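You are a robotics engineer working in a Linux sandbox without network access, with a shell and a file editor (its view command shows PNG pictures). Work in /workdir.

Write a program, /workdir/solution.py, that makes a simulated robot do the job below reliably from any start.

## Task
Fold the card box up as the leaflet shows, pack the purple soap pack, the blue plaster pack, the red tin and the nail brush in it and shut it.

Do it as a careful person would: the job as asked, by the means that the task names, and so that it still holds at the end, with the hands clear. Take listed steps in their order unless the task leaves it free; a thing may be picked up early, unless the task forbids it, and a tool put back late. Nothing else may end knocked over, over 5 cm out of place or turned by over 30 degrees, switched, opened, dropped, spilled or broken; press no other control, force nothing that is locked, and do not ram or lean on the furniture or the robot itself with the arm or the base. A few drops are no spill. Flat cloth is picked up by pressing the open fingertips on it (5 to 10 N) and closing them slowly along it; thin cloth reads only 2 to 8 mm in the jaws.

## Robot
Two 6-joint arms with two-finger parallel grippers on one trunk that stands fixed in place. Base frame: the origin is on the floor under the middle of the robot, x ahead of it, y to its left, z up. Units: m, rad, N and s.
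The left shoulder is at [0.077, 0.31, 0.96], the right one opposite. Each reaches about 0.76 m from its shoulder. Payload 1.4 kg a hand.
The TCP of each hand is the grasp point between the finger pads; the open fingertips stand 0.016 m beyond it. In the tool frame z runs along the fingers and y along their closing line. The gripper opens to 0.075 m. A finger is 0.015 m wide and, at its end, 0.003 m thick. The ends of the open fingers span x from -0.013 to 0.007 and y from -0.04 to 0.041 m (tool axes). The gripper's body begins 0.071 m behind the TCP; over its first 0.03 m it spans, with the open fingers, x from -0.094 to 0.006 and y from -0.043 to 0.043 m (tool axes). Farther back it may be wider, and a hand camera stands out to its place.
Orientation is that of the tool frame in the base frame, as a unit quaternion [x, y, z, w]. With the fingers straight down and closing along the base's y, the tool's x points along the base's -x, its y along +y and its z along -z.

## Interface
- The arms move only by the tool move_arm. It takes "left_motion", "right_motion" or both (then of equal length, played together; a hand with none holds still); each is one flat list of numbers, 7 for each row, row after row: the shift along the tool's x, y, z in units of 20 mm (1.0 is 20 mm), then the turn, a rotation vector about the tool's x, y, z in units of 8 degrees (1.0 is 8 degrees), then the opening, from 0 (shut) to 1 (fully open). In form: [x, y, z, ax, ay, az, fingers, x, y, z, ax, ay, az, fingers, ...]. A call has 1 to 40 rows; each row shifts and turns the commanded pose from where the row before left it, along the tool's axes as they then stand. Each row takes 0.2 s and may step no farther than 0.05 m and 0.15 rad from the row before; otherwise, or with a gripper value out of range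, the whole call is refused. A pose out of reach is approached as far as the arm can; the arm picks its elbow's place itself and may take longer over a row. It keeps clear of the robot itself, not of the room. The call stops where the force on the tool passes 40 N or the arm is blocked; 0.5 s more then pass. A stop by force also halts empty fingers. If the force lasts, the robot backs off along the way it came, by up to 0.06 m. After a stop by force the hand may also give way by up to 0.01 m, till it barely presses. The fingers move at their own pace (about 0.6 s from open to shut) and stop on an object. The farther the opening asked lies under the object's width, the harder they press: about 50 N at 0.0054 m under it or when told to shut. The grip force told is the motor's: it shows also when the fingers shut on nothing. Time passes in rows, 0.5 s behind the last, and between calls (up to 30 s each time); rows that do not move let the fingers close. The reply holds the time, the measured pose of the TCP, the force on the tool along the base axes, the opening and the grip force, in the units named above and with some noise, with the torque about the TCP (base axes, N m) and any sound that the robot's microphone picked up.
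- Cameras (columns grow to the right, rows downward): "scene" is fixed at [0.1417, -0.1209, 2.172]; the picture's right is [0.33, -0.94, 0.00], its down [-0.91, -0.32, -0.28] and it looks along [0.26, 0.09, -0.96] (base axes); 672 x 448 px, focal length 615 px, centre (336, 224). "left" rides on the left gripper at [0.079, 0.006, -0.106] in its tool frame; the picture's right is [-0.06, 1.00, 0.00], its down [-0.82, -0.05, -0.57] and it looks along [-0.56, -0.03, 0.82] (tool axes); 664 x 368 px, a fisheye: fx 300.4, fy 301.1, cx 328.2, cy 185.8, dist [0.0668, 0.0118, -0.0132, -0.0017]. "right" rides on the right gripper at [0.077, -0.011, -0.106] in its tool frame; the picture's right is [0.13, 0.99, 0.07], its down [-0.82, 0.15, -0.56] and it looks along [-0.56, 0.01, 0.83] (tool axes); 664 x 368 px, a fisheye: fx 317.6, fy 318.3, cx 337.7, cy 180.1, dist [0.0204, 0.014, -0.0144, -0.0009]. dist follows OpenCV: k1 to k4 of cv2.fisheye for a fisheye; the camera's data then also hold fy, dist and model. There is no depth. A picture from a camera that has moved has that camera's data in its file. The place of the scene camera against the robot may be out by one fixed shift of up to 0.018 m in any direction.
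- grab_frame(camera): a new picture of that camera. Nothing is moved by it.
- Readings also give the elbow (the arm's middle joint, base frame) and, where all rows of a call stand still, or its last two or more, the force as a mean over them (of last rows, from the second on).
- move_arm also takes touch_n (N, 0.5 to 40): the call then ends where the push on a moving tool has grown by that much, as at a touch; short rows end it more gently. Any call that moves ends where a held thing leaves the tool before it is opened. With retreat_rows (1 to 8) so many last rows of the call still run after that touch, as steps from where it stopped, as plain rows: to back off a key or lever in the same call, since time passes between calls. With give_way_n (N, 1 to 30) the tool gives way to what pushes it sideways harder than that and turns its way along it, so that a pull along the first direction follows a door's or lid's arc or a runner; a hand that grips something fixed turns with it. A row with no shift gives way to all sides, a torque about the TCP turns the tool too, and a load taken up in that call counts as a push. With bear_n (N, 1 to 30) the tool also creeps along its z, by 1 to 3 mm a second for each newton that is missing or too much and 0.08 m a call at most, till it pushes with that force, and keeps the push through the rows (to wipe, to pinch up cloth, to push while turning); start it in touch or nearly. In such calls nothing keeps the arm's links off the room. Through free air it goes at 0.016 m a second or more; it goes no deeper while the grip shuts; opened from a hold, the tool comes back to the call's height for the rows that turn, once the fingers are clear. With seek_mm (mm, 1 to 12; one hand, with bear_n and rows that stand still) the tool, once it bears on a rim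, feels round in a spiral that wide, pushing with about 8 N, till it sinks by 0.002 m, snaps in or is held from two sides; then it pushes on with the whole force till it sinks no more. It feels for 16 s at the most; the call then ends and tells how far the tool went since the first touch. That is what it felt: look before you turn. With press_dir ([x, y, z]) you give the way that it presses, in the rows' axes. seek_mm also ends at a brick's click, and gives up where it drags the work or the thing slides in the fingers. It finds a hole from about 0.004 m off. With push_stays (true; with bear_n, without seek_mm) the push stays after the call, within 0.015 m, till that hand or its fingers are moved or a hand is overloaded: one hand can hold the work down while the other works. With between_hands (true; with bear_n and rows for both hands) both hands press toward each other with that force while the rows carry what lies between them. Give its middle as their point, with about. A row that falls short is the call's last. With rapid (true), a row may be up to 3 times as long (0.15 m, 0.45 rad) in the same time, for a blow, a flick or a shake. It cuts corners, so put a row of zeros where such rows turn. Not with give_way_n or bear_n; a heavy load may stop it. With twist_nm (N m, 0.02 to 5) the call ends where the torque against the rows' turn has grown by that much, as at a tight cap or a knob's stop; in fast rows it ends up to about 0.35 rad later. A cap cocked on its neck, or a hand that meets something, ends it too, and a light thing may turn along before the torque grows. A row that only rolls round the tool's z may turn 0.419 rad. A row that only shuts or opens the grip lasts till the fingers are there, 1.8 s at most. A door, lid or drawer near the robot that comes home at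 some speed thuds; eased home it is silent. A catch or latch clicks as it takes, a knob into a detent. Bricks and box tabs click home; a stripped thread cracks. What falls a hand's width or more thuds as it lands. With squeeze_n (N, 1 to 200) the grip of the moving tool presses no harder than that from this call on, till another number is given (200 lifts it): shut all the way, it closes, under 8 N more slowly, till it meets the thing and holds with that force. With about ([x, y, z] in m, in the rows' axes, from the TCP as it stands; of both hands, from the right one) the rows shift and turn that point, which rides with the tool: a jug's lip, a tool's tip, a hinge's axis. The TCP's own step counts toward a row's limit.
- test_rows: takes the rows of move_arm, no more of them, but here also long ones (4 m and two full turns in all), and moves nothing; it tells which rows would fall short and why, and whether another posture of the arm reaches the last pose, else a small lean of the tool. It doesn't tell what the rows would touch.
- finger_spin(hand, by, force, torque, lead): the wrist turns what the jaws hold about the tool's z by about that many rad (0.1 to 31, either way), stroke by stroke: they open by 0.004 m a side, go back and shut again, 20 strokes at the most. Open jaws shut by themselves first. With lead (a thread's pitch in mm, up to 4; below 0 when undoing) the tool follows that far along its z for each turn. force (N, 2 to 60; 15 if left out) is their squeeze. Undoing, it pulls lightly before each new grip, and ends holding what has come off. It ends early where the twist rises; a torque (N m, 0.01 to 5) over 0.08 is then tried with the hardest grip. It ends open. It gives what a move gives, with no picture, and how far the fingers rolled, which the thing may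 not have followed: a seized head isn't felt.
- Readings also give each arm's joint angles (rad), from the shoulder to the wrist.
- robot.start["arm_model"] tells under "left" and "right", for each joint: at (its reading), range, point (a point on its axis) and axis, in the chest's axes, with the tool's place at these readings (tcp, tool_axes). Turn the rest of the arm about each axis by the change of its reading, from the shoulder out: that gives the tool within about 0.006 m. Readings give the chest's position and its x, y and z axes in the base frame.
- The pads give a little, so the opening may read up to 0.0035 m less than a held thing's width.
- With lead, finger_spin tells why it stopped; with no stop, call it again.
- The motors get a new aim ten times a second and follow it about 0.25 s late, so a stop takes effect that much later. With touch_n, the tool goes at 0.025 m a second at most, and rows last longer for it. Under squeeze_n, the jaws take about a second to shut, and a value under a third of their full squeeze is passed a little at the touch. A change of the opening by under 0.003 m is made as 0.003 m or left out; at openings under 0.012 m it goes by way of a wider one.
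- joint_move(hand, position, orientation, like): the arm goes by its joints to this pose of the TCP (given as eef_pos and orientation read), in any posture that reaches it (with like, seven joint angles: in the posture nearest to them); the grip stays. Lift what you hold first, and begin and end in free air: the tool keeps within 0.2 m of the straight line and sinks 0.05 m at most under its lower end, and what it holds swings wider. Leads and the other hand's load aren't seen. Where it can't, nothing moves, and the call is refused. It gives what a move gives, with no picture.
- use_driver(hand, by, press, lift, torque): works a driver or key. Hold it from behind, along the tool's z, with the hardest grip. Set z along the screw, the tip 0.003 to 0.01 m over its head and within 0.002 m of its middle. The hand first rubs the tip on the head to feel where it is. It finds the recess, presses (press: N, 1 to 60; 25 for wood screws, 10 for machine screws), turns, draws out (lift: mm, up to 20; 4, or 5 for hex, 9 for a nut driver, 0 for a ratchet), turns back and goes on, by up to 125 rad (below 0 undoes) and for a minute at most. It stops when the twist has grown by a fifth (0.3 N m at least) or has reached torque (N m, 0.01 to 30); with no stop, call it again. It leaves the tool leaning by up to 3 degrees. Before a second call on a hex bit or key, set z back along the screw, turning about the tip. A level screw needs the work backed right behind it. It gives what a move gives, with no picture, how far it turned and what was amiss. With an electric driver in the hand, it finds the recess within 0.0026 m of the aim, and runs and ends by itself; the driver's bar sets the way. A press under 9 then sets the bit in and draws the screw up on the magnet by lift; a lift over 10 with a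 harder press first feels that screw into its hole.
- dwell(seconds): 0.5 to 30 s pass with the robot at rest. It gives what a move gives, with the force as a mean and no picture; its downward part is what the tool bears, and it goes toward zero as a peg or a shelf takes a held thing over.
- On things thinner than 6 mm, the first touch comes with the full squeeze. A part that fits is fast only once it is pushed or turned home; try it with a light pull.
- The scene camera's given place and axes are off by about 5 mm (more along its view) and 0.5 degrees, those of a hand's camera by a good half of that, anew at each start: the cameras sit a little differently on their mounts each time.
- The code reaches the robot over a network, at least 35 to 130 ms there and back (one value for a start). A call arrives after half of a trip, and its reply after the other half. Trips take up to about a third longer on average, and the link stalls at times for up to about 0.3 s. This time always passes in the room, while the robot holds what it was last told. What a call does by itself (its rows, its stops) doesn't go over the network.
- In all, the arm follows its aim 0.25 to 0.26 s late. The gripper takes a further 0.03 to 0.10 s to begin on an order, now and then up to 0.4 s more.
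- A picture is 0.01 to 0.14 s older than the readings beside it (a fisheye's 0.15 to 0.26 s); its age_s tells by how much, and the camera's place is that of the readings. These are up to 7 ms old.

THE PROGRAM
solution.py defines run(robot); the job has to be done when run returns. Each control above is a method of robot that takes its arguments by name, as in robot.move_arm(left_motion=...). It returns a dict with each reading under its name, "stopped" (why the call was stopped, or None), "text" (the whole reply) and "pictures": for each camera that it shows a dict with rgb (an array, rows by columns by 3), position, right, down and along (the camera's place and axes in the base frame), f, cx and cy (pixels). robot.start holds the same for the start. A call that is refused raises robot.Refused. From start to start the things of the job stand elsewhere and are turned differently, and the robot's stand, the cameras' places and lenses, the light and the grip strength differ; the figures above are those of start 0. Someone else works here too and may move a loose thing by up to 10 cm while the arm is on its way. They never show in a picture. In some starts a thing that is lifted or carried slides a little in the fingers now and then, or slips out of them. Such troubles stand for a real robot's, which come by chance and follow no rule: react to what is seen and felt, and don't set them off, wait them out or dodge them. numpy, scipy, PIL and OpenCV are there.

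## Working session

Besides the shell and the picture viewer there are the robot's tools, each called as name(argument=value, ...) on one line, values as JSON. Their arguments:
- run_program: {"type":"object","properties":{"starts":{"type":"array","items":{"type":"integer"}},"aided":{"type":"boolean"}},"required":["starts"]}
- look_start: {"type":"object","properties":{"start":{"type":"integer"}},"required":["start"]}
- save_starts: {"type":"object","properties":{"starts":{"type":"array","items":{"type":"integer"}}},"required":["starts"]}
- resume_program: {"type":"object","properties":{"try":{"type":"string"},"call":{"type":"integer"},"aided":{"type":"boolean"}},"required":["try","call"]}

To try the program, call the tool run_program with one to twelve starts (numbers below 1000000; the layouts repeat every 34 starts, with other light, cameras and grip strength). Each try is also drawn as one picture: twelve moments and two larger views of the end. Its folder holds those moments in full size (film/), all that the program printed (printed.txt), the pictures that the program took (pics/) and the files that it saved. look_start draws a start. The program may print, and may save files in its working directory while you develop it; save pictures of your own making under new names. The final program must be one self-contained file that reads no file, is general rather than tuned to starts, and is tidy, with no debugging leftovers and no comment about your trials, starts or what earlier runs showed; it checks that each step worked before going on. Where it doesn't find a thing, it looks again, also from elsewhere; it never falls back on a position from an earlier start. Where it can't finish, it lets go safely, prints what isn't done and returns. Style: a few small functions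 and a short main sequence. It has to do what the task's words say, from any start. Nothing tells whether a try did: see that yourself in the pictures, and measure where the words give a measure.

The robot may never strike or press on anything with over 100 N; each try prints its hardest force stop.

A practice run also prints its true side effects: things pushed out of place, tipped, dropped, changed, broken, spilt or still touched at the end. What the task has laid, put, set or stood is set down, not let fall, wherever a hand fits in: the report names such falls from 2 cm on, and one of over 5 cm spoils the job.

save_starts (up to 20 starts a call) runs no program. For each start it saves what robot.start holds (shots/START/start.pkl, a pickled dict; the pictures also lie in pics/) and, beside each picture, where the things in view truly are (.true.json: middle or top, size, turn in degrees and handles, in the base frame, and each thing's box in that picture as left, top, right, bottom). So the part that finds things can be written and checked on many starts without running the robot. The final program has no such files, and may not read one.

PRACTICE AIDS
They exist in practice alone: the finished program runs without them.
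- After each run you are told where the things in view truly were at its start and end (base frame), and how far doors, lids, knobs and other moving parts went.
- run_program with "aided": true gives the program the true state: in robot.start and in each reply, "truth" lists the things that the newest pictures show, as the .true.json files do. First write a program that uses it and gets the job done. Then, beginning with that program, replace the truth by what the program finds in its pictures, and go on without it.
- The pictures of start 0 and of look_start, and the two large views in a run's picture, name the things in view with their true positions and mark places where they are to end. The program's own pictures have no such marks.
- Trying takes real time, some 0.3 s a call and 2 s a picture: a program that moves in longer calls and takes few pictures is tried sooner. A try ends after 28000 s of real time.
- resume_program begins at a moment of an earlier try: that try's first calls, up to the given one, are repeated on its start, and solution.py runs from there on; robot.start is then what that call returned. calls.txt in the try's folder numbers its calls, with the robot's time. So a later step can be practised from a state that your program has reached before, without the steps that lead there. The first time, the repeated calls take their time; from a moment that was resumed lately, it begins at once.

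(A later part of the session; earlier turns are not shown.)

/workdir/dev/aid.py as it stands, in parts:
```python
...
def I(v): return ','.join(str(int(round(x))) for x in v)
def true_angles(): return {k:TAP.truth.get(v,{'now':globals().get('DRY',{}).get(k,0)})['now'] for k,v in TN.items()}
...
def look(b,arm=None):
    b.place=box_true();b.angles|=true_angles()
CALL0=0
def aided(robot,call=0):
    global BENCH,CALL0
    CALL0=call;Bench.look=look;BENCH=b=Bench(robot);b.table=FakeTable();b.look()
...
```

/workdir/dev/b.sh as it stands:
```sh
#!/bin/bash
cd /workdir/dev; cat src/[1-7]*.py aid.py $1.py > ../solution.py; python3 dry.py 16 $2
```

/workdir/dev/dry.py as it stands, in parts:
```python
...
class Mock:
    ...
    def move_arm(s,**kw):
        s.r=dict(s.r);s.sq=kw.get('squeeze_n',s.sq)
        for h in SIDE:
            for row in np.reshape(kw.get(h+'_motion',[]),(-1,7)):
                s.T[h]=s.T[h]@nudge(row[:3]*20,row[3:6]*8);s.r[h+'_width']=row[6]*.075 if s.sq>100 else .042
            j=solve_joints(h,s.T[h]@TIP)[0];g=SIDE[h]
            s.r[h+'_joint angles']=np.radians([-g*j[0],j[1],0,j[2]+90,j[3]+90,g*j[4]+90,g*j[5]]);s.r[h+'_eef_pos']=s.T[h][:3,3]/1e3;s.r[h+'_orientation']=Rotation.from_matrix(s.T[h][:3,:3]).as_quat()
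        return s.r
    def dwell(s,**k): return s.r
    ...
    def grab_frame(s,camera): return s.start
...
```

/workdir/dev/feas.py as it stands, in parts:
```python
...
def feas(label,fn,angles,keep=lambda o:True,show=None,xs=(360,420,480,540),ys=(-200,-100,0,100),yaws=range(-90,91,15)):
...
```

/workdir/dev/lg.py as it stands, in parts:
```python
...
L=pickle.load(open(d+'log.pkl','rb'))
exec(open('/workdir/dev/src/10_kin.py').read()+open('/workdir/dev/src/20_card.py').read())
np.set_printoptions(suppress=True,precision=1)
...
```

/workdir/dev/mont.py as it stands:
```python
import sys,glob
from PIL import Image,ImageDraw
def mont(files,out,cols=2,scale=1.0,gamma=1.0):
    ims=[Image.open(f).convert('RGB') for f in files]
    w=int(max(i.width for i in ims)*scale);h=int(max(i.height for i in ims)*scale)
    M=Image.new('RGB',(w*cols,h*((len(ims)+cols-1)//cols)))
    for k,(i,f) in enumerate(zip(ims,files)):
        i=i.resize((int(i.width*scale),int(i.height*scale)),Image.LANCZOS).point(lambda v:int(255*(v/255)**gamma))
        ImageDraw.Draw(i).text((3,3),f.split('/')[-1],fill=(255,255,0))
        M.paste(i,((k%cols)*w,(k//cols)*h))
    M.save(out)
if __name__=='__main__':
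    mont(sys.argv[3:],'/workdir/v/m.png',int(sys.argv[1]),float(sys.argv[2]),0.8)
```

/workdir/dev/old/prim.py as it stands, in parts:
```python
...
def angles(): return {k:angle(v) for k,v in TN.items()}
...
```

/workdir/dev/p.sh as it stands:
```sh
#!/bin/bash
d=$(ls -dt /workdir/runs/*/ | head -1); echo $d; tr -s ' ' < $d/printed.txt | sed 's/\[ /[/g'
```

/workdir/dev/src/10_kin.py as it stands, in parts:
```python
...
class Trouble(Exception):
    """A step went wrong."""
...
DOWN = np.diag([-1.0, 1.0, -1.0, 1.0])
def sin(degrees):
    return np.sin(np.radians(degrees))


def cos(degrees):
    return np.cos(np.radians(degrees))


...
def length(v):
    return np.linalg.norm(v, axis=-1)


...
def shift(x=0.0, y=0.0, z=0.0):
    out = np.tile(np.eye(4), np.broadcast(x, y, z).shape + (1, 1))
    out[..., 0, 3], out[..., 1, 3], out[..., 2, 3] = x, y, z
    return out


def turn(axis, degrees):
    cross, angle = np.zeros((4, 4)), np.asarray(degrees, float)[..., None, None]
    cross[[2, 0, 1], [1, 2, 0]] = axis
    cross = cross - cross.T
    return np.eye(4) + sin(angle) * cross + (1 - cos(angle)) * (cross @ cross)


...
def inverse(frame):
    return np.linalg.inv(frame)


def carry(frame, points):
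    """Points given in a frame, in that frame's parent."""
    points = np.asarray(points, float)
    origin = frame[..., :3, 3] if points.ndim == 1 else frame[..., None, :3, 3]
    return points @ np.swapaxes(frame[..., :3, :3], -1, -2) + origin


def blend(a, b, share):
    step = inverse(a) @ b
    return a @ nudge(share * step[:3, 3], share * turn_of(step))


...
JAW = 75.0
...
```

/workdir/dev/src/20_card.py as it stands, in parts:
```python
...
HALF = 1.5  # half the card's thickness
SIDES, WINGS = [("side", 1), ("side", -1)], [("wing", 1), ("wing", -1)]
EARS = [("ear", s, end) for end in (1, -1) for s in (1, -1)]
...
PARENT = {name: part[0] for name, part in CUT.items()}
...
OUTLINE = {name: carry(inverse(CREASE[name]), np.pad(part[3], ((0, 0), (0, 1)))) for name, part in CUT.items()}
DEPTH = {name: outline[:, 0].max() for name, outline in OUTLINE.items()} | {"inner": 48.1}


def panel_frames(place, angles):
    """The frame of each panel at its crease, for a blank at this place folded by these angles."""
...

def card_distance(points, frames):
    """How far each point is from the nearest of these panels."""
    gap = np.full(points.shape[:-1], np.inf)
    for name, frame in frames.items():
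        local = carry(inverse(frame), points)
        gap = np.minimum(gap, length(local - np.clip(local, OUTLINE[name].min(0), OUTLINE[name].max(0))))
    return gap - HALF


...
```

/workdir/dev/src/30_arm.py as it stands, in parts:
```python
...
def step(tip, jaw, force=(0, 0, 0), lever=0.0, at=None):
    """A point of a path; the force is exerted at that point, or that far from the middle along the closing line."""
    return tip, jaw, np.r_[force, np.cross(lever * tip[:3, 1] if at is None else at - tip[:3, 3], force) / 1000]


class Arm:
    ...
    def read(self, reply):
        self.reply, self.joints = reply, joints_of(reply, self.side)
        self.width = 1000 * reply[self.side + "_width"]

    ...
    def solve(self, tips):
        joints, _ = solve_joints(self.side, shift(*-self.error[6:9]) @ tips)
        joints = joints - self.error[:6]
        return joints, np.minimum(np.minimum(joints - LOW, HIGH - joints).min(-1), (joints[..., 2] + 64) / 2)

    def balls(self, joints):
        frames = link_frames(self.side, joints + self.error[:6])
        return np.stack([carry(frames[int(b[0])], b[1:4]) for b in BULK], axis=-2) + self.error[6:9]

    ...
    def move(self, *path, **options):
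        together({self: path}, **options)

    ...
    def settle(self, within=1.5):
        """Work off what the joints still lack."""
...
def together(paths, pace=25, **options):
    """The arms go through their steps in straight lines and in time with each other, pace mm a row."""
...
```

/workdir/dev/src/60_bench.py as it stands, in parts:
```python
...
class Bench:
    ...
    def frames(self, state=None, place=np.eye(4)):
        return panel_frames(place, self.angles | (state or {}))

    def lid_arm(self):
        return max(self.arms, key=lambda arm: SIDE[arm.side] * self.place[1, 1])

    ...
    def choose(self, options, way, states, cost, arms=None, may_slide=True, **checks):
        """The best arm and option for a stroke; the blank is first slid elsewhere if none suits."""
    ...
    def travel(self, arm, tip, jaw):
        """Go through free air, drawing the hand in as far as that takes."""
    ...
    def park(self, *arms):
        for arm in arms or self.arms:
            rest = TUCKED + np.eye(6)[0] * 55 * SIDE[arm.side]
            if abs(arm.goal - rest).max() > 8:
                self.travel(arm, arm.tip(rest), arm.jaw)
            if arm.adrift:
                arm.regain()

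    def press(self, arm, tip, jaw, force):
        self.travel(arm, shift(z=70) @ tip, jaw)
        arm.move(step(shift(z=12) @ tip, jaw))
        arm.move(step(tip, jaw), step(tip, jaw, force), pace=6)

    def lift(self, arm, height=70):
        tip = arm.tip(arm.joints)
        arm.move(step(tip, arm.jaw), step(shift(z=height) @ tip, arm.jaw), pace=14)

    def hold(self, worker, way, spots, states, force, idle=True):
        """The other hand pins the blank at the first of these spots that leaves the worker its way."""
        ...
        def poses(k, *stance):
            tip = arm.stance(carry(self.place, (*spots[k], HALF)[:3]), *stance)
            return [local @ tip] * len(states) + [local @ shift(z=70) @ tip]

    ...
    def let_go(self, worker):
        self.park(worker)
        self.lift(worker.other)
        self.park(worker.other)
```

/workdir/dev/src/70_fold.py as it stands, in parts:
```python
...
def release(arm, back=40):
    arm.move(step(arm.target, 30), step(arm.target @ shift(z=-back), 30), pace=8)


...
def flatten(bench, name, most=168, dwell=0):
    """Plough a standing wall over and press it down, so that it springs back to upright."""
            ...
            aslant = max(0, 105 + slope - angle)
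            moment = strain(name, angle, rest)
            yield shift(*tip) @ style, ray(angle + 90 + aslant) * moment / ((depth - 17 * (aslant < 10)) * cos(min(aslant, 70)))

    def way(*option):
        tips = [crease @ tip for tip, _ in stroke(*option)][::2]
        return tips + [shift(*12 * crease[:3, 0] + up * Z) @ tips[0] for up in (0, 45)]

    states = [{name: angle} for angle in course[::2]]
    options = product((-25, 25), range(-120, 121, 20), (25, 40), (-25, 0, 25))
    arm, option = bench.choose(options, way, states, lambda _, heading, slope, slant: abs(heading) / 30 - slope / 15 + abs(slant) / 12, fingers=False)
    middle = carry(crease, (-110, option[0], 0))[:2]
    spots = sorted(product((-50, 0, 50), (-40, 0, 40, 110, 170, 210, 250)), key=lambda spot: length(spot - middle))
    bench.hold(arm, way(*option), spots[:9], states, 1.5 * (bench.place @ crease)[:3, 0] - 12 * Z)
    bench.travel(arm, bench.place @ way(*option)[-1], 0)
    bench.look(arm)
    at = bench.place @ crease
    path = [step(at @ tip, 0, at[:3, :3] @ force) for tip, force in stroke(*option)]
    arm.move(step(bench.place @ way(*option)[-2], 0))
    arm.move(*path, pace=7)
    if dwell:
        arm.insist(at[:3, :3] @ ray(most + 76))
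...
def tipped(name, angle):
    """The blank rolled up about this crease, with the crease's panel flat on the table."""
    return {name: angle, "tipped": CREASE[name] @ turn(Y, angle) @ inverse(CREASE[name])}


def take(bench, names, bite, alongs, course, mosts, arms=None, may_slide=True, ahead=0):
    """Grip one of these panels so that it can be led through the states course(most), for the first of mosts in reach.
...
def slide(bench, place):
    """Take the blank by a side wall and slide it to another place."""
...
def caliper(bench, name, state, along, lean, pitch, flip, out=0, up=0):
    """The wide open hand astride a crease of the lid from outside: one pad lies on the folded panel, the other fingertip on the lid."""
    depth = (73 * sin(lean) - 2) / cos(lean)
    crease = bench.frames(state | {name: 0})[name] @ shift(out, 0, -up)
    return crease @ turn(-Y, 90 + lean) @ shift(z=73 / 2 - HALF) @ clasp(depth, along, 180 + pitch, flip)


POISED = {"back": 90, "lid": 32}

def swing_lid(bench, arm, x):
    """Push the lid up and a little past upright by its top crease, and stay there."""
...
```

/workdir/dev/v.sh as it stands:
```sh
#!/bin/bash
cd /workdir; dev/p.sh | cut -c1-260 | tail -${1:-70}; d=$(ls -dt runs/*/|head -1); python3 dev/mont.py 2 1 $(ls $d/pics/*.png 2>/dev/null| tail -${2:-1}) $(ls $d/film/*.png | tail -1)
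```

resume_program(try="062_start16", call=323, aided=true)

```text
start 16: the program ran to its end; ended at 1344 s after 74 calls; force stops 0; side effects: none; picture: runs/064_start16/film.png
truly, at the start (base frame, m): card box middle [0.412, -0.129, 0.742], turned 1.0 degrees; purple soap pack middle [0.484, 0.269, 0.752], turned 66.0 degrees; card box inside top [0.412, -0.127, 0.744], turned 1.0 degrees; blue plaster pack middle [0.373, -0.433, 0.75], turned -16.0 degrees; red tin middle [0.596, 0.329, 0.75], turned -70.0 degrees; nail brush middle [0.553, -0.408, 0.752], turned 9.0 degrees; card box lid flap middle [0.408, 0.178, 0.742], turned to 0.0 degrees (shut 90.0, open 0.0); card box inner wall middle [0.414, -0.294, 0.742], turned to -0.0 degrees (shut 90.0, open 0.0); card box left front ear middle [0.291, -0.238, 0.742], turned to -0.0 degrees (shut 90.0, open 0.0); card box wall top middle [0.414, -0.265, 0.742], turned to -0.0 degrees (shut 90.0, open 0.0); card box left lid wing middle [0.297, 0.082, 0.742], turned to 0.0 degrees (shut 90.0, open 0.0); card box front wall middle [0.413, -0.236, 0.742], turned to -0.0 degrees (shut 90.0, open 0.0); card box lid middle [0.409, 0.08, 0.742], turned to 0.0 degrees (shut 90.0, open 0.0)
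truly, at the end (base frame, m): card box middle [0.467, -0.268, 0.742], turned -8.0 degrees; purple soap pack middle [0.491, 0.297, 0.752], turned 80.0 degrees; card box inside top [0.468, -0.266, 0.744], turned -8.0 degrees; blue plaster pack middle [0.373, -0.433, 0.75], turned -16.0 degrees; red tin middle [0.596, 0.329, 0.75], turned -70.0 degrees; nail brush middle [0.553, -0.408, 0.752], turned 9.0 degrees; card box lid flap middle [0.502, -0.026, 0.879], turned to 65.7 degrees (shut 90.0, open 0.0); card box left lid wing middle [0.389, -0.073, 0.826], turned to 48.3 degrees (shut 90.0, open 0.0); card box lid middle [0.494, -0.082, 0.812], turned to 8.9 degrees (shut 90.0, open 0.0); card box right lid wing middle [0.595, -0.104, 0.827], turned to 56.2 degrees (shut 90.0, open 0.0); card box left back ear middle [0.412, -0.178, 0.768], turned to 85.2 degrees (shut 90.0, open 0.0); card box back wall middle [0.482, -0.165, 0.755], turned to 28.0 degrees (shut 90.0, open 0.0); card box right back ear middle [0.547, -0.196, 0.769], turned to 81.9 degrees (shut 90.0, open 0.0); card box left side middle [0.372, -0.254, 0.768], turned to 90.3 degrees (shut 90.0, open 0.0); card box right side middle [0.563, -0.282, 0.768], turned to 88.5 degrees (shut 90.0, open 0.0); leaflet middle [0.745, 0.019, 0.874], turned -95.0 degrees
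truly, parts that move: card box lid flap turns from 90 (shut) to 0 (open) degrees: 0 at the start, 0 to 77.4 on the way, 65.7 at the end; card box inner wall turns from 90 (shut) to 0 (open) degrees: -0 at the start, -0 to 101.5 on the way, 101.3 at the end; card box left front ear turns from 90 (shut) to 0 (open) degrees: -0 at the start, -0 to -0 on the way, -0 at the end; card box wall top turns from 90 (shut) to 0 (open) degrees: -0 at the start, -0 to 83.7 on the way, 77.8 at the end; card box left lid wing turns from 90 (shut) to 0 (open) degrees: 0 at the start, 0 to 58.5 on the way, 48.3 at the end; card box front wall turns from 90 (shut) to 0 (open) degrees: -0 at the start, -0 to 89.6 on the way, 89.6 at the end; card box lid turns from 90 (shut) to 0 (open) degrees: 0 at the start, -1.8 to 23.4 on the way, 8.9 at the end; card box left back ear turns from 90 (shut) to 0 (open) degrees: 84.7 at the start, 84.7 to 88.5 on the way, 85.2 at the end
```

```bash
cd /workdir; dev/v.sh 70 5
```

```text
/workdir/runs/064_start16/
CHOSE take left (('side', -1), 0, -10, -1)
take #328 box=431,-90/-21 fw=90 wt=84 iw=95 rs=89 rbe=78 rfe=89 ls=89 lbe=85 lfe=89 |l -98,0,14 e-2,0,-2 F0,0,-1 w36.0
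lead #330 box=456,-23/-20t71 wt=78 iw=102 bw=71 l=3 rs=88 rbe=88 ls=90 lbe=88 |l -99,79,82 e-2,-3,-1 F-2,2,-1 w2.2
lead #332 box=429,-91/-21t7 bw=30 l=4 rbe=82 lbe=85 |l -98,-8,22 e-1,-8,6 F1,0,1 w2.2
release #333 box=432,-90/-21 iw=101 bw=22 l=2 rbe=80 |l -99,-9,72 e-1,1,-3 F0,0,1 w30.4
== #335 box=432,-90/-21 fw=90 wt=78 iw=101 bw=22 l=2 rs=88 rbe=80 rfe=89 ls=90 lbe=85 lfe=89
CHOSE take right (('side', -1), -30, 0, 1)
take #338 |r -97,29,20 e-1,-1,-1 F0,0,0 w35.7
lead #340 box=436,-119/20 |r -78,-66,20 e-4,0,-1 F0,-1,-3 w2.2
release #341 |r -99,29,75 e-2,0,-1 F0,0,1 w30.1
CHOSE take left (('wing', 1), 0, -50, 1)
take #345 |l 111,216,49 e0,0,-2 F0,0,0 w62.3
CHOSE hold right (0, 5, 0, 0)
lead #350 box=435,-118/20 bw=20 rlw=68 rbe=79 |l 99,211,71 e-1,6,-5 F0,0,3 w1.9
release #351 rlw=56 |l 109,226,113 e-3,0,-3 F1,0,2 w30.1
== #354 box=435,-118/20 fw=90 wt=78 iw=101 bw=20 l=3 rs=88 rlw=56 rbe=79 rfe=89 ls=90 lbe=85 lfe=89
CHOSE take right (('side', -1), -30, 0, 1)
take #357 |r -98,29,21 e-1,-1,-1 F0,0,1 w36.3
lead #359 box=469,-115/13 ls=91 |r -60,31,20 e-6,2,-1 F0,-1,-3 w2.2
release #360 |r -99,31,73 e-3,1,-3 F0,0,2 w30.1
CHOSE take left (('wing', -1), -25, 30, -1)
take #365 |l -114,244,55 e-3,3,-1 F2,-1,-2 w62.3
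CHOSE hold right (0, 5, 0, 0)
lead #370 box=469,-114/12 l=-2 llw=58 |l -101,236,78 e3,5,-2 F-1,-1,1 w2.2
release #371 bw=19 llw=48 |l -125,239,120 e0,0,-1 F-1,0,1 w30.4
== #375 box=469,-114/12 fw=90 wt=78 iw=101 bw=19 l=2 rs=88 rlw=56 rbe=79 rfe=89 ls=91 llw=48 lbe=85 lfe=89
CHOSE take left ('flap', 0, -50, 1)
take #377 bw=18 |l -3,294,67 e-3,1,-3 F1,0,0 w62.3
CHOSE hold right (0, 5, 0, 0)
lead #382 box=469,-115/12 bw=17 l=4 lf=77 |l -1,273,92 e-1,3,1 F0,0,0 w1.9
release #383 lf=66 |l -37,266,120 e-1,0,-1 F0,0,1 w30.1
== #386 box=469,-115/12 fw=90 wt=78 iw=101 bw=17 l=4 lf=66 rs=88 rlw=56 rbe=79 rfe=89 ls=91 llw=48 lbe=85 lfe=89
CHOSE lower_lid left (('wing', 1), -10, 16, -30, 1)
CHOSE lower_lid right (('wing', -1), 20, 22, -30, -1)
CHOSE swing_lid left (-20, -10, 0)
CHOSE hold right (0, 5, 25, 35)
swing_lid #393 bw=79 l=23 rbe=89 ls=90 |l 45,66,179 e0,3,-3 F-1,0,1 w0.0
swing_lid #396 box=467,-268/-8 bw=28 l=9 rbe=82 |l 40,18,155 e-5,2,-9 F0,1,1 w0.0
 >> right hand out of reach, approached as far as the arm can: row 23 (row 23: the arm would meet the other arm; short by 0.003 m and 0.0 rad)
 File "solution.py", line 993, in run
 File "solution.py", line 1007, in main
 File "solution.py", line 918, in lower_lid
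 File "solution.py", line 462, in travel
 File "solution.py", line 294, in move
 File "solution.py", line 962, in together
 File "solution.py", line 367, in together
 File "solution.py", line 350, in play
 File "solution.py", line 280, in note
<run_path>.Trouble: the right hand fell short
END #397 box=467,-268/-8 fw=90 wt=78 iw=101 bw=28 l=9 lf=66 rs=88 rlw=56 rbe=82 rfe=89 ls=90 llw=48 lbe=85 lfe=89
 
```

View /workdir/v/m.png

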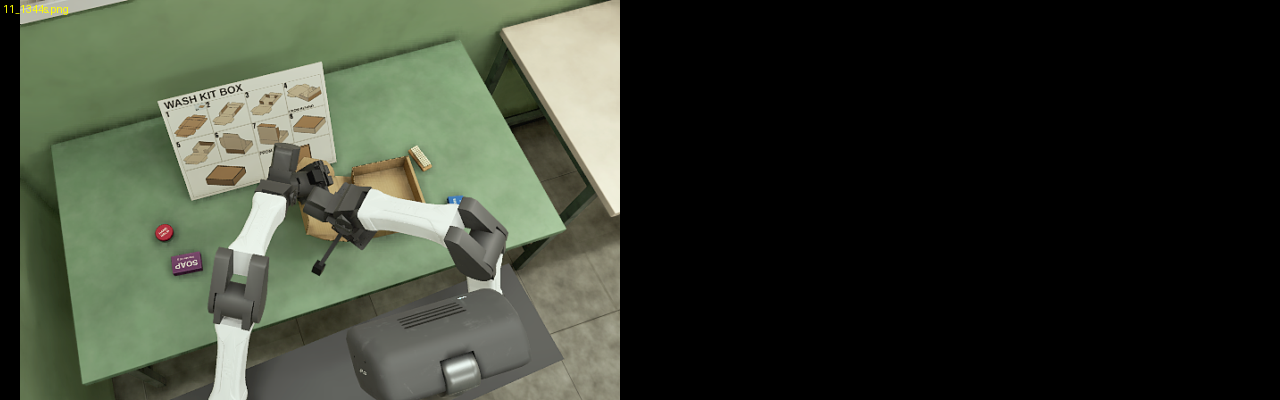

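```bash
cd /workdir/dev; cp src/70_fold.py old/70_fold_calipers.py
python3 - <<'E'
s=open('src/70_fold.py').read()
a=s.index('POISED =')
s=s[:a]+'''def swing_lid(bench):
    """One hand braces the front wall; the other ploughs the lid up and over, and stays with its lower finger behind the back wall."""
    arm, back, lid = bench.lid_arm(), bench.angles["back"], bench.angles["lid"]
    course = [(back, lid, 135, 0), (max(back, 55), lid, 110, 0), (75, lid + 3, 70, 0), (90, max(lid + 5, 15), 50, 0),
              (90, max(lid + 5, 35), 50, 30), (90, 50, 54, 55), (90, 62, 58, 73)]
    states = [{"back": back, "lid": lid} for back, lid, _, _ in course]

    def plough(lean, slant, flip):
        style = turn(Z, 90) @ turn(Y, lean) @ turn(X, slant)
        tips = [shift(*carry(bench.frames(state)["lid"], (radius, 0, -HALF - 1))) @ style @ shift(jaw / 2) @ turn(Z, -90 * flip) @ DOWN
                for state, (_, _, radius, jaw) in zip(states, course)]
        return tips + [shift(0, 45, up) @ tips[0] for up in (-10, 80)]

    def brace(lean, slant, heading):
        tip = shift(0, -86, 25) @ turn(Z, -90) @ turn(Y, lean) @ turn(X, slant) @ turn(Z, heading) @ DOWN
        return [tip] * len(states) + [shift(0, -20, up) @ tip for up in (0, 50)]

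    _, option = bench.choose(product((40, 50), range(-40, 41, 20), (1, -1)), plough, states, lambda lean, slant, flip: abs(slant) / 10, [arm], fingers=False)
    *tips, behind, above = plough(*option)
    _, option = bench.choose(product((35, 50), (-20, 0, 20), range(-180, 180, 30)), brace, states, lambda lean, slant, heading: abs(slant) / 10,
                             [arm.other], False, fingers=False, avoid=arm.balls(arm.solve(bench.place @ np.array(tips))[0]))
    *_, stop, before, over = brace(*option)
    bench.travel(arm.other, bench.place @ over, 0)
    bench.travel(arm, bench.place @ above, 0)
    bench.look(arm)
    arm.other.move(step(bench.place @ before, 0), step(bench.place @ stop, 0), pace=10)
    arm.move(step(bench.place @ behind, 0))
    for tip, (_, lid, _, jaw), force in zip(tips, course, (0, 0.5, 1, 2, 2, 2, 2)):
        push = bench.place[:3, :3] @ (0, -force * cos(lid), -force * sin(lid))
        together({arm: [step(bench.place @ tip, jaw, push)], arm.other: [step(bench.place @ stop, 0, -0.5 * push * (1, 1, 0))]}, pace=8)
    bench.angles |= states[-1]
    arm.move(step(arm.target, 73, -2 * Z))
    arm.other.move(step(bench.place @ before, 0), step(bench.place @ over, 0), pace=10)


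def tuck_flap(bench):
    """The free hand presses the flap in and leads it down behind the front wall, against the other hand's finger."""
    backstop = bench.lid_arm()
    points = [(62, 35, 35), (64, 35, 0), (66, 0, 0), (74, 0, 0), (81, 0, 0), (81, 20, 0), (81, 25, 40)]
    states = [{"lid": lid} for lid, _, _ in points]

    def way(*option):
        return [caliper(bench, "flap", {"lid": lid}, 0, *option, out, up) for lid, out, up in points]

    arm, option = bench.choose(product((18,), range(-30, 31, 15), (1, -1)), way, states, lambda lean, pitch, flip: abs(pitch) / 10,
                               [backstop.other], False, fingers=False, avoid=backstop.balls(backstop.joints))
    bench.travel(arm, bench.place @ way(*option)[0], 73)
    bench.look(arm)
    for tip, (_, out, up) in zip(way(*option), points):
        squeeze = 5 * (out == 0) * bench.place[:3, 1]
        together({arm: [step(bench.place @ tip, 73, squeeze - 1.5 * (up == 0) * Z)], backstop: [step(backstop.target, 73, -squeeze)]}, pace=6)
        bench.robot.grab_frame(camera=arm.side)
    bench.lift(backstop)
    bench.park(backstop)
    bench.look(arm)
    bench.hold(backstop, [inverse(bench.place) @ backstop.target], [(0, -50, 53)], [dict.fromkeys(PARENT, 0)], -8 * Z)
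    arm.move(step(arm.target, 2, -8 * Z))
    bench.let_go(backstop)
'''
s=s.replace('''    states = [{name: angle} for angle in course[::2]]
    options = product((-25, 25),''','''    states = [(tipped("back", bench.angles["back"]) if name in WINGS else {}) | {name: angle} for angle in course[::2]]
    options = product((0, 15 * name[1]) if name in WINGS else (-25, 25),''')
s=s.replace('''abs(heading) / 30 - slope / 15 + abs(slant) / 12, fingers=False)''','''abs(heading) / 30 - slope / 15 + abs(slant) / 12,
                               [bench.lid_arm()] * (name in WINGS), fingers=False)''')
s=s.replace('''    bench.hold(arm, way(*option), spots[:9], states''','''    if name in WINGS:
        spots = [spot for spot in spots if spot[1] > 150]
    bench.hold(arm, way(*option), spots[:9], states''')
open('src/70_fold.py','w').write(s)
s=open('src/60_bench.py').read()
s=s.replace("self.travel(arm, shift(z=70) @ tip, jaw)","self.travel(arm, shift(z=90) @ tip, jaw)").replace("[local @ shift(z=70) @ tip]","[local @ shift(z=90) @ tip]")
open('src/60_bench.py','w').write(s)
E
cat > e1.py <<'E'
TRY=('064',386)
DRY=dict.fromkeys(SIDES+EARS+['front','rim','inner'],89)|{'back':17,'lid':4,'flap':66,WINGS[0]:56,WINGS[1]:48}
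def main(robot):
    b=aided(robot,TRY[1])
    for w in WINGS: flatten(b,w,160,20);print('==',state(True));b.angles[w]=90
    swing_lid(b);print('==',state(True))
    tuck_flap(b);print('==',state(True))
    robot.dwell(seconds=20)
E
./b.sh e1 v
```

```text
CHOSE flatten left (0, 40, 40, 0)
CHOSE hold right (5, 35, 0, 0)
CHOSE flatten left (0, 40, 40, 0)
CHOSE hold right (5, 20, 25, 35)
CHOSE swing_lid left (50, 0, 1)
CHOSE swing_lid right (35, 0, -30)
CHOSE tuck_flap right (18, 15, -1)
CHOSE hold right (0, 5, 0, 0)
dry ok 1
```

resume_program(try="064_start16", call=386, aided=true)

```text
start 16: the program ran to its end; ended at 1471 s after 48 calls; force stops 0; side effects: none; picture: runs/065_start16/film.png
truly, at the start (base frame, m): card box middle [0.412, -0.129, 0.742], turned 1.0 degrees; purple soap pack middle [0.484, 0.269, 0.752], turned 66.0 degrees; card box inside top [0.412, -0.127, 0.744], turned 1.0 degrees; blue plaster pack middle [0.373, -0.433, 0.75], turned -16.0 degrees; red tin middle [0.596, 0.329, 0.75], turned -70.0 degrees; nail brush middle [0.553, -0.408, 0.752], turned 9.0 degrees; card box lid flap middle [0.408, 0.178, 0.742], turned to 0.0 degrees (shut 90.0, open 0.0); card box inner wall middle [0.414, -0.294, 0.742], turned to -0.0 degrees (shut 90.0, open 0.0); card box left front ear middle [0.291, -0.238, 0.742], turned to -0.0 degrees (shut 90.0, open 0.0); card box wall top middle [0.414, -0.265, 0.742], turned to -0.0 degrees (shut 90.0, open 0.0); card box left lid wing middle [0.297, 0.082, 0.742], turned to 0.0 degrees (shut 90.0, open 0.0); card box front wall middle [0.413, -0.236, 0.742], turned to -0.0 degrees (shut 90.0, open 0.0); card box lid middle [0.409, 0.08, 0.742], turned to 0.0 degrees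 (shut 90.0, open 0.0)
truly, at the end (base frame, m): card box middle [0.397, -0.334, 0.742], turned -10.0 degrees; purple soap pack middle [0.491, 0.297, 0.752], turned 80.0 degrees; card box inside top [0.397, -0.333, 0.744], turned -10.0 degrees; blue plaster pack middle [0.373, -0.437, 0.75], turned -10.0 degrees; red tin middle [0.596, 0.329, 0.75], turned -70.0 degrees; nail brush middle [0.553, -0.408, 0.752], turned 9.0 degrees; card box lid flap middle [0.442, -0.069, 0.843], turned to 65.1 degrees (shut 90.0, open 0.0); card box lid middle [0.431, -0.137, 0.79], turned to 6.6 degrees (shut 90.0, open 0.0); card box right lid wing middle [0.517, -0.157, 0.809], turned to 101.2 degrees (shut 90.0, open 0.0); card box left lid wing middle [0.341, -0.127, 0.809], turned to 97.2 degrees (shut 90.0, open 0.0); card box right back ear middle [0.479, -0.263, 0.769], turned to 78.8 degrees (shut 90.0, open 0.0); card box back wall middle [0.415, -0.23, 0.75], turned to 18.1 degrees (shut 90.0, open 0.0); card box left back ear middle [0.343, -0.243, 0.768], turned to 85.1 degrees (shut 90.0, open 0.0); card box right side middle [0.493, -0.351, 0.768], turned to 88.4 degrees (shut 90.0, open 0.0); card box left side middle [0.302, -0.318, 0.768], turned to 90.1 degrees (shut 90.0, open 0.0); card box wall top middle [0.383, -0.412, 0.794], turned to 76.9 degrees (shut 90.0, open 0.0)
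truly, parts that move: card box lid flap turns from 90 (shut) to 0 (open) degrees: 0 at the start, 0 to 77.4 on the way, 65.1 at the end; card box inner wall turns from 90 (shut) to 0 (open) degrees: -0 at the start, -0 to 102.1 on the way, 102.1 at the end; card box left front ear turns from 90 (shut) to 0 (open) degrees: -0 at the start, -0 to -0 on the way, -0 at the end; card box wall top turns from 90 (shut) to 0 (open) degrees: -0 at the start, -0 to 83.7 on the way, 76.9 at the end; card box left lid wing turns from 90 (shut) to 0 (open) degrees: 0 at the start, 0 to 162.1 on the way, 97.2 at the end; card box front wall turns from 90 (shut) to 0 (open) degrees: -0 at the start, -0 to 89.7 on the way, 89.6 at the end; card box lid turns from 90 (shut) to 0 (open) degrees: 0 at the start, -1.8 to 12.8 on the way, 6.6 at the end; card box left back ear turns from 90 (shut) to 0 (open) degrees: 84.7 at the start, 84.7 to 88.5 on the way, 85.1 at the end
```

```bash
cd /workdir; dev/v.sh 70 5
```

```text
/workdir/runs/065_start16/
CHOSE flatten left (0, 40, 40, 0)
CHOSE hold right (5, 35, 0, 0)
flatten #394 box=468,-112/12t15 fw=89 wt=78 iw=101 bw=14 lf=66 rs=88 rlw=56 rbe=78 rfe=89 ls=91 llw=48 lbe=85 lfe=89 |l 139,223,15 e-5,-2,-5 F0,0,1 w0.0
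flatten #395 rlw=134 |l 79,223,18 e10,-2,4 F-3,0,0 w0.0
insist #396 rlw=139 |l 77,223,16 e8,-2,2 F-4,0,-2 w0.0
insist #397 rlw=147 |l 75,223,14 e6,-2,0 F-5,0,-2 w0.0
insist #398 |l 74,222,13 e5,-3,-1 F-5,0,-4 w0.0
insist #399 rlw=163 |l 66,224,9 e-3,-1,-5 F-5,1,-2 w0.0
flatten #401 box=469,-112/12t15 rlw=101 |l 133,224,74 e0,-1,-1 F-1,0,2 w0.0
== #405 box=468,-114/11 fw=89 wt=78 iw=101 bw=15 l=2 lf=66 rs=88 rlw=101 rbe=78 rfe=89 ls=91 llw=48 lbe=85 lfe=89
CHOSE flatten left (0, 40, 40, 0)
CHOSE hold right (4, 20, 25, -35)
flatten #410 box=468,-111/11t14 bw=14 l=0 |l -151,228,15 e-3,3,-1 F1,0,3 w0.0
flatten #411 rs=89 llw=141 |l -82,228,14 e-13,3,1 F3,0,-2 w0.0
insist #412 llw=149 |l -80,228,13 e-11,3,-1 F4,0,-4 w0.0
insist #413 llw=154 |l -79,228,11 e-10,3,-3 F4,0,-4 w0.0
insist #414 llw=160 |l -77,229,8 e-9,4,-6 F4,0,-5 w0.0
flatten #416 llw=97 |l -128,225,76 e0,0,-2 F0,0,0 w0.0
== #419 box=468,-113/11 fw=89 wt=78 iw=101 bw=14 l=1 lf=66 rs=89 rlw=101 rbe=78 rfe=89 ls=91 llw=97 lbe=85 lfe=89
CHOSE swing_lid left (50, 0, 1)
CHOSE swing_lid right (35, 0, -30)
swing_lid #422 fw=90 |r -2,-87,22 e-2,-1,-3 F0,0,0 w0.0
swing_lid #423 |l -3,307,34 e-3,0,-1 F1,0,1 w0.0
swing_lid #424 bw=16 l=2 lf=65 |l -2,263,43 e-2,1,-2 F0,0,0 w0.0 |r -2,-87,21 e-2,-1,-4 F0,0,1 w0.0
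swing_lid #425 box=467,-109/10t15 bw=26 l=12 rs=88 ls=90 |l -1,173,130 e-1,0,-2 F0,0,0 w0.0 |r 0,-87,20 e0,-1,-5 F-1,0,1 w0.0
swing_lid #426 box=467,-110/11t13 bw=53 l=13 rbe=86 lbe=88 |l -2,111,116 e-2,1,-1 F0,-1,0 w0.0 |r 0,-87,21 e0,-1,-4 F-1,0,1 w0.0
swing_lid #427 box=467,-113/11t32 wt=77 iw=102 bw=30 l=7 rs=89 rbe=83 lbe=86 |l -4,74,94 e-4,3,-6 F0,-2,0 w0.0 |r 0,-90,19 e0,-4,-6 F-1,1,1 w0.0
swing_lid #428 box=467,-115/11t37 bw=23 rs=88 rbe=80 |l -4,66,76 e-4,1,-6 F0,-1,0 w30.4 |r 0,-92,19 e0,-6,-6 F0,2,1 w0.0
swing_lid #429 box=467,-113/11t40 bw=22 l=6 |l -4,62,57 e-4,3,-9 F0,-1,0 w55.2 |r 0,-90,21 e0,-4,-4 F0,2,0 w0.0
swing_lid #430 box=466,-113/11t42 |l -6,61,39 e-6,6,-13 F0,0,0 w72.8 |r 0,-89,21 e0,-3,-4 F0,1,0 w0.0
swing_lid #431 |l -5,60,39 e-5,5,-14 F0,1,0 w72.8
swing_lid #432 box=469,-127/10t27 |r 0,-109,70 e0,-3,-5 F0,1,0 w0.0
== #432 box=469,-127/10t27 fw=90 wt=77 iw=102 bw=22 l=6 lf=65 rs=88 rlw=101 rbe=80 rfe=89 ls=90 llw=97 lbe=86 lfe=89
CHOSE tuck_flap right (18, 15, -1)
 File "solution.py", line 989, in run
 File "solution.py", line 1001, in main
 File "solution.py", line 915, in tuck_flap
 File "solution.py", line 958, in together
 File "solution.py", line 364, in together
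 File "solution.py", line 264, in aim_for
<run_path>.Trouble: out of the right hand's reach
END #434 box=397,-334/-10 fw=90 wt=77 iw=102 bw=18 l=7 lf=65 rs=88 rlw=101 rbe=79 rfe=89 ls=90 llw=97 lbe=85 lfe=89
 
```

View /workdir/v/m.png

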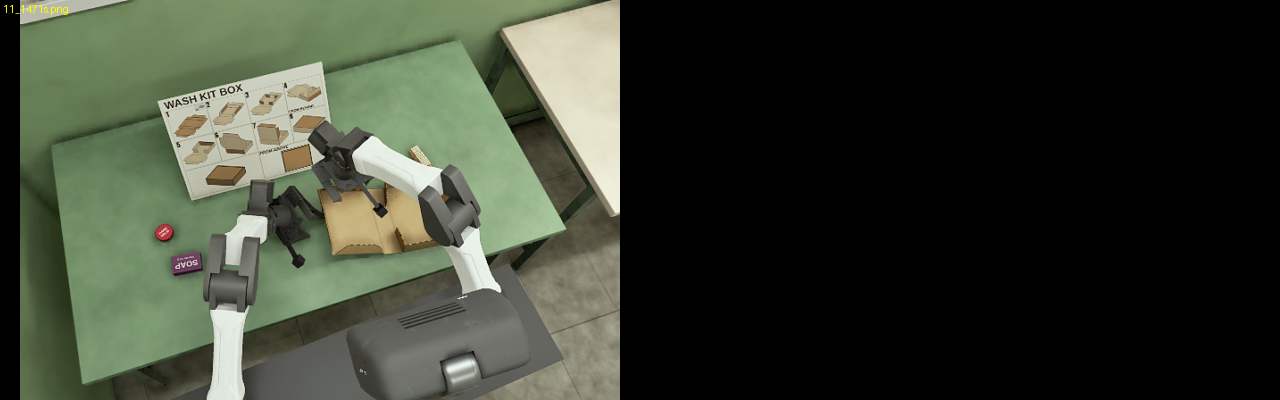

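```bash
cd /workdir
python3 - <<'E'
import json,glob,numpy as np
for n in range(34):
    T={t['name']:t for f in glob.glob(f'shots/{n}/pics/*.true.json') for t in json.load(open(f))['things']}
    b=T.get('card box');L=T.get('leaflet');o=f"{n:2d} box {b['centre'][0]*1e3:.0f},{b['centre'][1]*1e3:.0f}/{b['yaw']:.0f} "+(f"L {L['centre'][0]*1e3:.0f},{L['centre'][1]*1e3:.0f}/{L['yaw']+90:.0f}" if L else 'L ?')
    for k in('purple soap pack','blue plaster pack','red tin','nail brush'):
        if k not in T: o+=' |?';continue
        c=np.array(T[k]['centre'][:2])*1e3;d=c-(60,300*np.sign(c[1]));rel=(T[k]['yaw']-np.degrees(np.arctan2(d[1],d[0]))+90)%180-90
        o+=f" |{c[0]:.0f},{c[1]:.0f} r{np.hypot(*d):.0f}"+(f"@{abs(rel):.0f}" if np.hypot(*d)>480 and k!='red tin' else '')+('T' if T[k]['tilt'] else '')
    print(o)
print(L)
E
```

```text
 0 box 513,-48/149 L ? |472,400 r424 |566,-459 r530@38 |585,-350 r527 |613,372 r558@60
 1 box 466,-126/11 L ? |633,99 r607@37 |376,-557 r407 |706,274 r647 |372,-458 r350
 2 box 353,-51/-2 L ? |386,379 r335 |477,-371 r423 |262,-422 r236 |521,413 r475
 3 box 517,-183/19 L ? |429,-479 r410 |651,197 r600@77 |579,-468 r546 |408,197 r363
 4 box 398,-34/19 L ? |394,331 r335 |492,-510 r480@23 |263,-288 r203 |545,278 r485@86
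 5 box 464,108/160 L ? |395,-317 r335 |342,362 r289 |346,526 r365 |583,-413 r535@11
 6 box 492,-163/-1 L ? |463,-412 r418 |456,275 r397 |627,299 r567 |592,-463 r556@73
 7 box 488,-238/12 L ? |506,190 r459 |428,-565 r453 |623,240 r566 |425,-491 r412
 8 box 483,-62/156 L ? |389,-491 r380 |631,183 r583@34 |676,282 r616 |544,-570 r554@82
 9 box 498,-147/-24 L ? |451,245 r395 |421,-562 r446 |514,-422 r470 |385,98 r383
10 box 409,-84/-14 L ? |583,-408 r534@40 |674,30 r671@88 |410,-442 r378 |627,281 r567@32
11 box 370,104/23 L ? |334,459 r317 |561,433 r518@48 |353,-256 r296 |506,-257 r448
12 box 482,-22/-22 L ? |351,288 r291 |608,457 r570@52 |572,-389 r520 |669,-258 r610@7
13 box 382,-113/-4 L ? |360,-499 r360 |543,311 r483@67 |579,179 r533 |559,-494 r535@8
14 box 348,-16/-3 L ? |505,333 r446 |387,-366 r334 |283,428 r257 |584,-419 r537@56
15 box 482,24/-161 L ? |363,341 r306 |527,372 r473 |345,-339 r288 |691,-351 r633@51
16 box 412,-129/1 L ? |484,269 r425 |373,-433 r340 |596,329 r537 |553,-408 r505@21
17 box 479,-245/16 L ? |292,-458 r281 |421,318 r361 |651,75 r632 |454,-594 r492@76
18 box 501,-159/-5 L ? |468,-430 r428 |639,281 r579@81 |528,-502 r510 |523,247 r466
19 box 325,-75/-8 L ? |627,-396 r575@34 |447,342 r389 |314,-331 r256 |364,328 r305
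20 box 394,-87/-5 L ? |582,311 r522@36 |374,-417 r335 |357,355 r302 |444,-497 r432
21 box 384,-207/26 L ? |503,-506 r489@55 |403,216 r353 |334,-467 r321 |603,111 r575@83
22 box 462,-110/-22 L ? |492,368 r437 |296,278 r237 |344,-404 r302 |462,-390 r412
23 box 364,-43/-42 L ? |631,-402 r580@74 |373,-419 r335 |716,259 r657 |325,267 r267
24 box 476,-70/-14 L ? |378,-401 r334 |720,234 r663@9 |374,-516 r381 |675,44 r666@84
25 box 433,-204/34 L ? |291,-560 r348 |331,-460 r315 |472,105 r456 |568,-35 r573@39
26 box 392,-119/-19 L ? |319,-548 r359 |297,234 r246 |539,-453 r503 |436,275 r377
27 box 389,79/159 L ? |460,356 r404 |342,-326 r283 |376,419 r338 |581,-341 r523@60
28 box 412,-90/-4 L ? |359,285 r299 |523,372 r469 |590,-441 r548 |236,-354 r184
29 box 495,-173/-30 L ? |627,-500 r601@46 |509,226 r455 |466,-493 r450 |747,191 r696@11
30 box 498,-66/-12 L ? |510,-455 r476 |334,-402 r292 |526,380 r473 |357,222 r307
31 box 499,-73/27 L ? |622,-423 r575@50 |689,400 r637@35 |416,-416 r374 |446,364 r391
32 box 508,-152/15 L ? |424,215 r374 |439,-420 r398 |657,275 r598 |316,-460 r302
33 box 468,6/26 L ? |697,-201 r645@54 |568,433 r525@24 |418,-249 r362 |302,358 r249
None
```

```bash
cd /workdir/dev; cat > src/75_pack.py <<'E'


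# ---------------------------------------------------------------- packing

SLOTS = {"brush": (-32, 46, 0), "tin": (52, 42, 0), "plasters": (38, -28, 0), "soap": (-42, -20, 90)}  # x, y and turn in the box
GENTLE = 8  # N of squeeze


def set_down(bench, name, goal):
    """Pick an item up and set it down at this place, given in the blank's frame."""
    item = bench.items[name]
    wide, snug = min(item.size[1] + 28, JAW), item.size[1] + 7

    def way(start, end, lean, sway):
        grip = shift(z=7 + 30 * abs(sin(sway))) @ turn(X, sway) @ shift(z=6) @ turn(-Y, lean) @ shift(z=-6) @ DOWN
        tips = [inverse(bench.place) @ bench.items[name].place @ turn(Z, start) @ grip, goal @ turn(Z, end) @ grip]
        return tips + [shift(z=65) @ tip for tip in tips]

    turns = range(0, 360, 30 if name == "tin" else 180)
    arm, option = bench.choose(product(turns, turns, range(-30, 51, 10), (-8, 0, 8)), way, [{}] * 4,
                               lambda start, end, lean, sway: abs(lean) / 10 + abs(sway) / 3, may_slide=False, fingers=False)
    bench.park(arm.other)
    bench.travel(arm, bench.place @ way(*option)[2], wide)
    bench.look(arm)
    pick, drop, over_pick, over_drop = bench.place @ np.array(way(*option))
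    arm.move(step(over_pick, wide), step(pick, wide), pace=15)
    arm.settle()
    arm.grip(0, GENTLE)
    if abs(arm.width - item.size[1]) > 10:
        raise Trouble(f"the {name} is not in the hand")
    for height in range(0, 200, 20):
        path = np.array([shift(z=height) @ blend(over_pick, over_drop, share) for share in np.linspace(0, 1, 20)])
        if card_distance(path[:, :3, 3], {k: f for k, f in bench.frames(place=bench.place).items() if k in ("lid", "flap", *WINGS)}).min() > 50:
            break
    arm.move(step(over_pick, 0), step(path[0], 0), step(path[-1], 0), step(over_drop, 0), pace=18)
    arm.settle()
    arm.move(step(drop, 0, -Z), pace=8)
    arm.grip(snug)
    arm.move(step(over_drop, snug), pace=14)
E
python3 - <<'E'
s=open('src/70_fold.py').read()
a=s.index("    *_, stop, before, over = brace");b=s.index("    bench.angles |= states[-1]\n    arm.move(step(arm.target, 73")
s=s[:a]+'''    *_, stop, before, over = brace(*option)
    _, _, lead, drop = take(bench, ["front"], 34, (0,), lambda _: [states[4]], [0], [arm.other], False)
    lead(({}, 5, 0 * X))
    bench.travel(arm, bench.place @ above, 0)
    bench.look(arm)
    path = [step(bench.place @ tip, jaw, bench.place[:3, :3] @ (0, -force * cos(lid), -force * sin(lid)))
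            for tip, (_, lid, _, jaw), force in zip(tips, course, (0, 0.5, 1, 2, 2, 2, 2))]
    arm.move(step(bench.place @ behind, 0))
    for point in path[:5]:
        arm.move(point, pace=8)
    bench.robot.dwell(seconds=20)
    arm.move(*(step(tip, jaw) for tip, jaw, _ in path[3::-1]), pace=12)
    release(arm.other, 60)
    bench.travel(arm.other, bench.place @ over, 0)
    arm.other.move(step(bench.place @ before, 0), step(bench.place @ stop, 0), pace=10)
    for point in path[1:]:
        together({arm: [point], arm.other: [step(bench.place @ stop, 0, -0.5 * point[2][:3] * (1, 1, 0))]}, pace=8)
'''+s[b:]
s=s.replace("(90, max(lid + 5, 35), 50, 30)","(90, max(lid + 5, 28), 50, 30)")
open('src/70_fold.py','w').write(s)
s=open('aid.py').read()
s=s.replace('''b.angles|=true_angles()
''','''b.angles|=true_angles()
    from types import SimpleNamespace as NS
    b.items={k:NS(place=shift(*1000*np.array(t['centre'][:2]),1000*t['foot_top_z'][0])@turn(Z,t['yaw']),size=1000*np.array(t['size'])) for k,n in dict(soap='purple soap pack',plasters='blue plaster pack',tin='red tin',brush='nail brush').items() for t in [TAP.truth.get(n)] if t}
''')
open('aid.py','w').write(s)
E
cat > e1.py <<'E'
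TRY=('065',419)
DRY=dict.fromkeys(SIDES+EARS+['front','rim','inner'],89)|{'back':14,'lid':1,'flap':66,WINGS[0]:101,WINGS[1]:97}
def main(robot):
    b=aided(robot,TRY[1])
    slide(b,shift(400,-30,742.5)@turn(Z,10))
    for n,(x,y,t) in SLOTS.items(): set_down(b,n,shift(x,y,HALF)@turn(Z,t));print('==',n,I((inverse(b.place)@b.items[n].place)[:3,3]))
    b.park();print('==',state(True))
    swing_lid(b);print('==',state(True))
    if true_angles()['lid']<45 and hasattr(robot._r,'T')==0: return
    tuck_flap(b);print('==',state(True))
    robot.dwell(seconds=20)
E
./b.sh e1 v
```

```text
CHOSE take right (('side', -1), -30, 0, 1)
SLID 400,-30,742 10
CHOSE set_down right (0, 0, 10, 0)
DRY FAIL  e-4,-2,-7 F0,0,-2 w0.0
release #427  |r -94,33,87 e4,3,10 F0,-1,-6 w30.0
SLID 400,-30,742 10
CHOSE set_down right (0, 0, 10, 0)
set_down #431  |r 81,-393,-10 e-5,6,-16 F0,0,5 w59.0
  File "<string>", line 1038, in run
  File "<string>", line 1049, in main
  File "<string>", line 960, in set_down
Trouble: the brush is not in the hand
END #436 box=468,-113/11 fw=89 wt=78 iw=101 bw=14 l=1 lf=66 rs=89 rlw=101 rbe=78 rfe=89 ls=91 llw=97 lbe=85 lfe=89
```

```bash
cd /workdir/dev; python3 - <<'E'
s=open('dry.py').read()
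s=s.replace("s.r[h+'_width']=row[6]*.075 if s.sq>100 else .042","s.r[h+'_width']=row[6]*.075 if s.sq>100 or row[6] else s.open-.026 if s.sq==8 else .042\n                if row[6]: s.open=row[6]*.075")
open('dry.py','w').write(s)
s=open('src/70_fold.py').read()
open('src/70_fold.py','w').write(s)
E
./b.sh e1 v
```

```text
CHOSE take right (('side', -1), -30, 0, 1)
SLID 400,-30,742 10
CHOSE set_down right (0, 0, 10, 0)
CHOSE set_down left (180, 210, -10, 0)
DRY FAIL ,-4,-16 F-1,1,1 w75.0
  File "<string>", line 1038, in run
  File "<string>", line 1049, in main
  File "<string>", line 965, in set_down
  File "<string>", line 294, in move
  File "<string>", line 1005, in together
  File "<string>", line 364, in together
  File "<string>", line 264, in aim_for
Trouble: out of the left hand's reach
END #452 box=468,-113/11 fw=89 wt=78 iw=101 bw=14 l=1 lf=66 rs=89 rlw=101 rbe=78 rfe=89 ls=91 llw=97 lbe=85 lfe=89
```

```bash
cd /workdir/dev; python3 - <<'E'
s=open('src/75_pack.py').read()
a=s.index("    for height in range(0, 200");b=s.index("    arm.settle()\n    arm.move(step(drop")
s=s[:a]+'''    arm.move(*(step(tip, 0) for tip in flight), pace=18)
'''+s[b:]
s=s.replace("        return tips + [shift(z=65) @ tip for tip in tips]\n","        return tips + [shift(z=height) @ blend(*tips, share) for share, height in zip(shares, heights)]\n")
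s=s.replace('''
    def way(start''','''    shares, card = np.linspace(0, 1, 9), card_points(bench.frames())
    line = np.linspace((inverse(bench.place) @ item.place)[:2, 3], goal[:2, 3], 9)
    heights = [card[length(card[:, :2] - at) < 55 + length(line[1] - line[0]), 2].max(initial=30) + 15 for at in line]

    def way(start''')
s=s.replace("[{}] * 4","[{}] * 11").replace("pick, drop, over_pick, over_drop =","pick, drop, *flight =").replace("over_pick","flight[0]").replace("over_drop","flight[-1]").replace("30 if name == \"tin\"","60 if name == \"tin\"")
open('src/75_pack.py','w').write(s)
s=open('src/20_card.py').read()
s=s.replace('''def card_distance''','''def card_points(frames):
    """Points all over these panels."""
    return np.concatenate([carry(frame, GRID[name]) for name, frame in frames.items()])


def card_distance''')
s=s.replace('''| {"inner": 48.1}
''','''| {"inner": 48.1}
GRID = {name: np.array([(x, y, 0) for x, y in product(*(np.linspace(a, b, int(b - a) // 20 + 2) for a, b in zip(o.min(0), o.max(0)[:2])))])
        for name, o in OUTLINE.items()}
''')
open('src/20_card.py','w').write(s)
E
./b.sh e1 v
```

```text
CHOSE take right (('side', -1), -30, 0, 1)
SLID 400,-30,742 10
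CHOSE set_down right (0, 0, 10, 0)
CHOSE set_down left (60, 0, 20, 0)
CHOSE set_down right (0, 0, 10, 0)
CHOSE set_down left (0, 180, 10, 0)
CHOSE swing_lid left (50, 0, 1)
CHOSE swing_lid right (35, 0, 0)
CHOSE take right ('front', 0, 20, -1)
CHOSE tuck_flap right (18, 15, -1)
CHOSE hold right (0, 5, 0, 0)
dry ok 2
```

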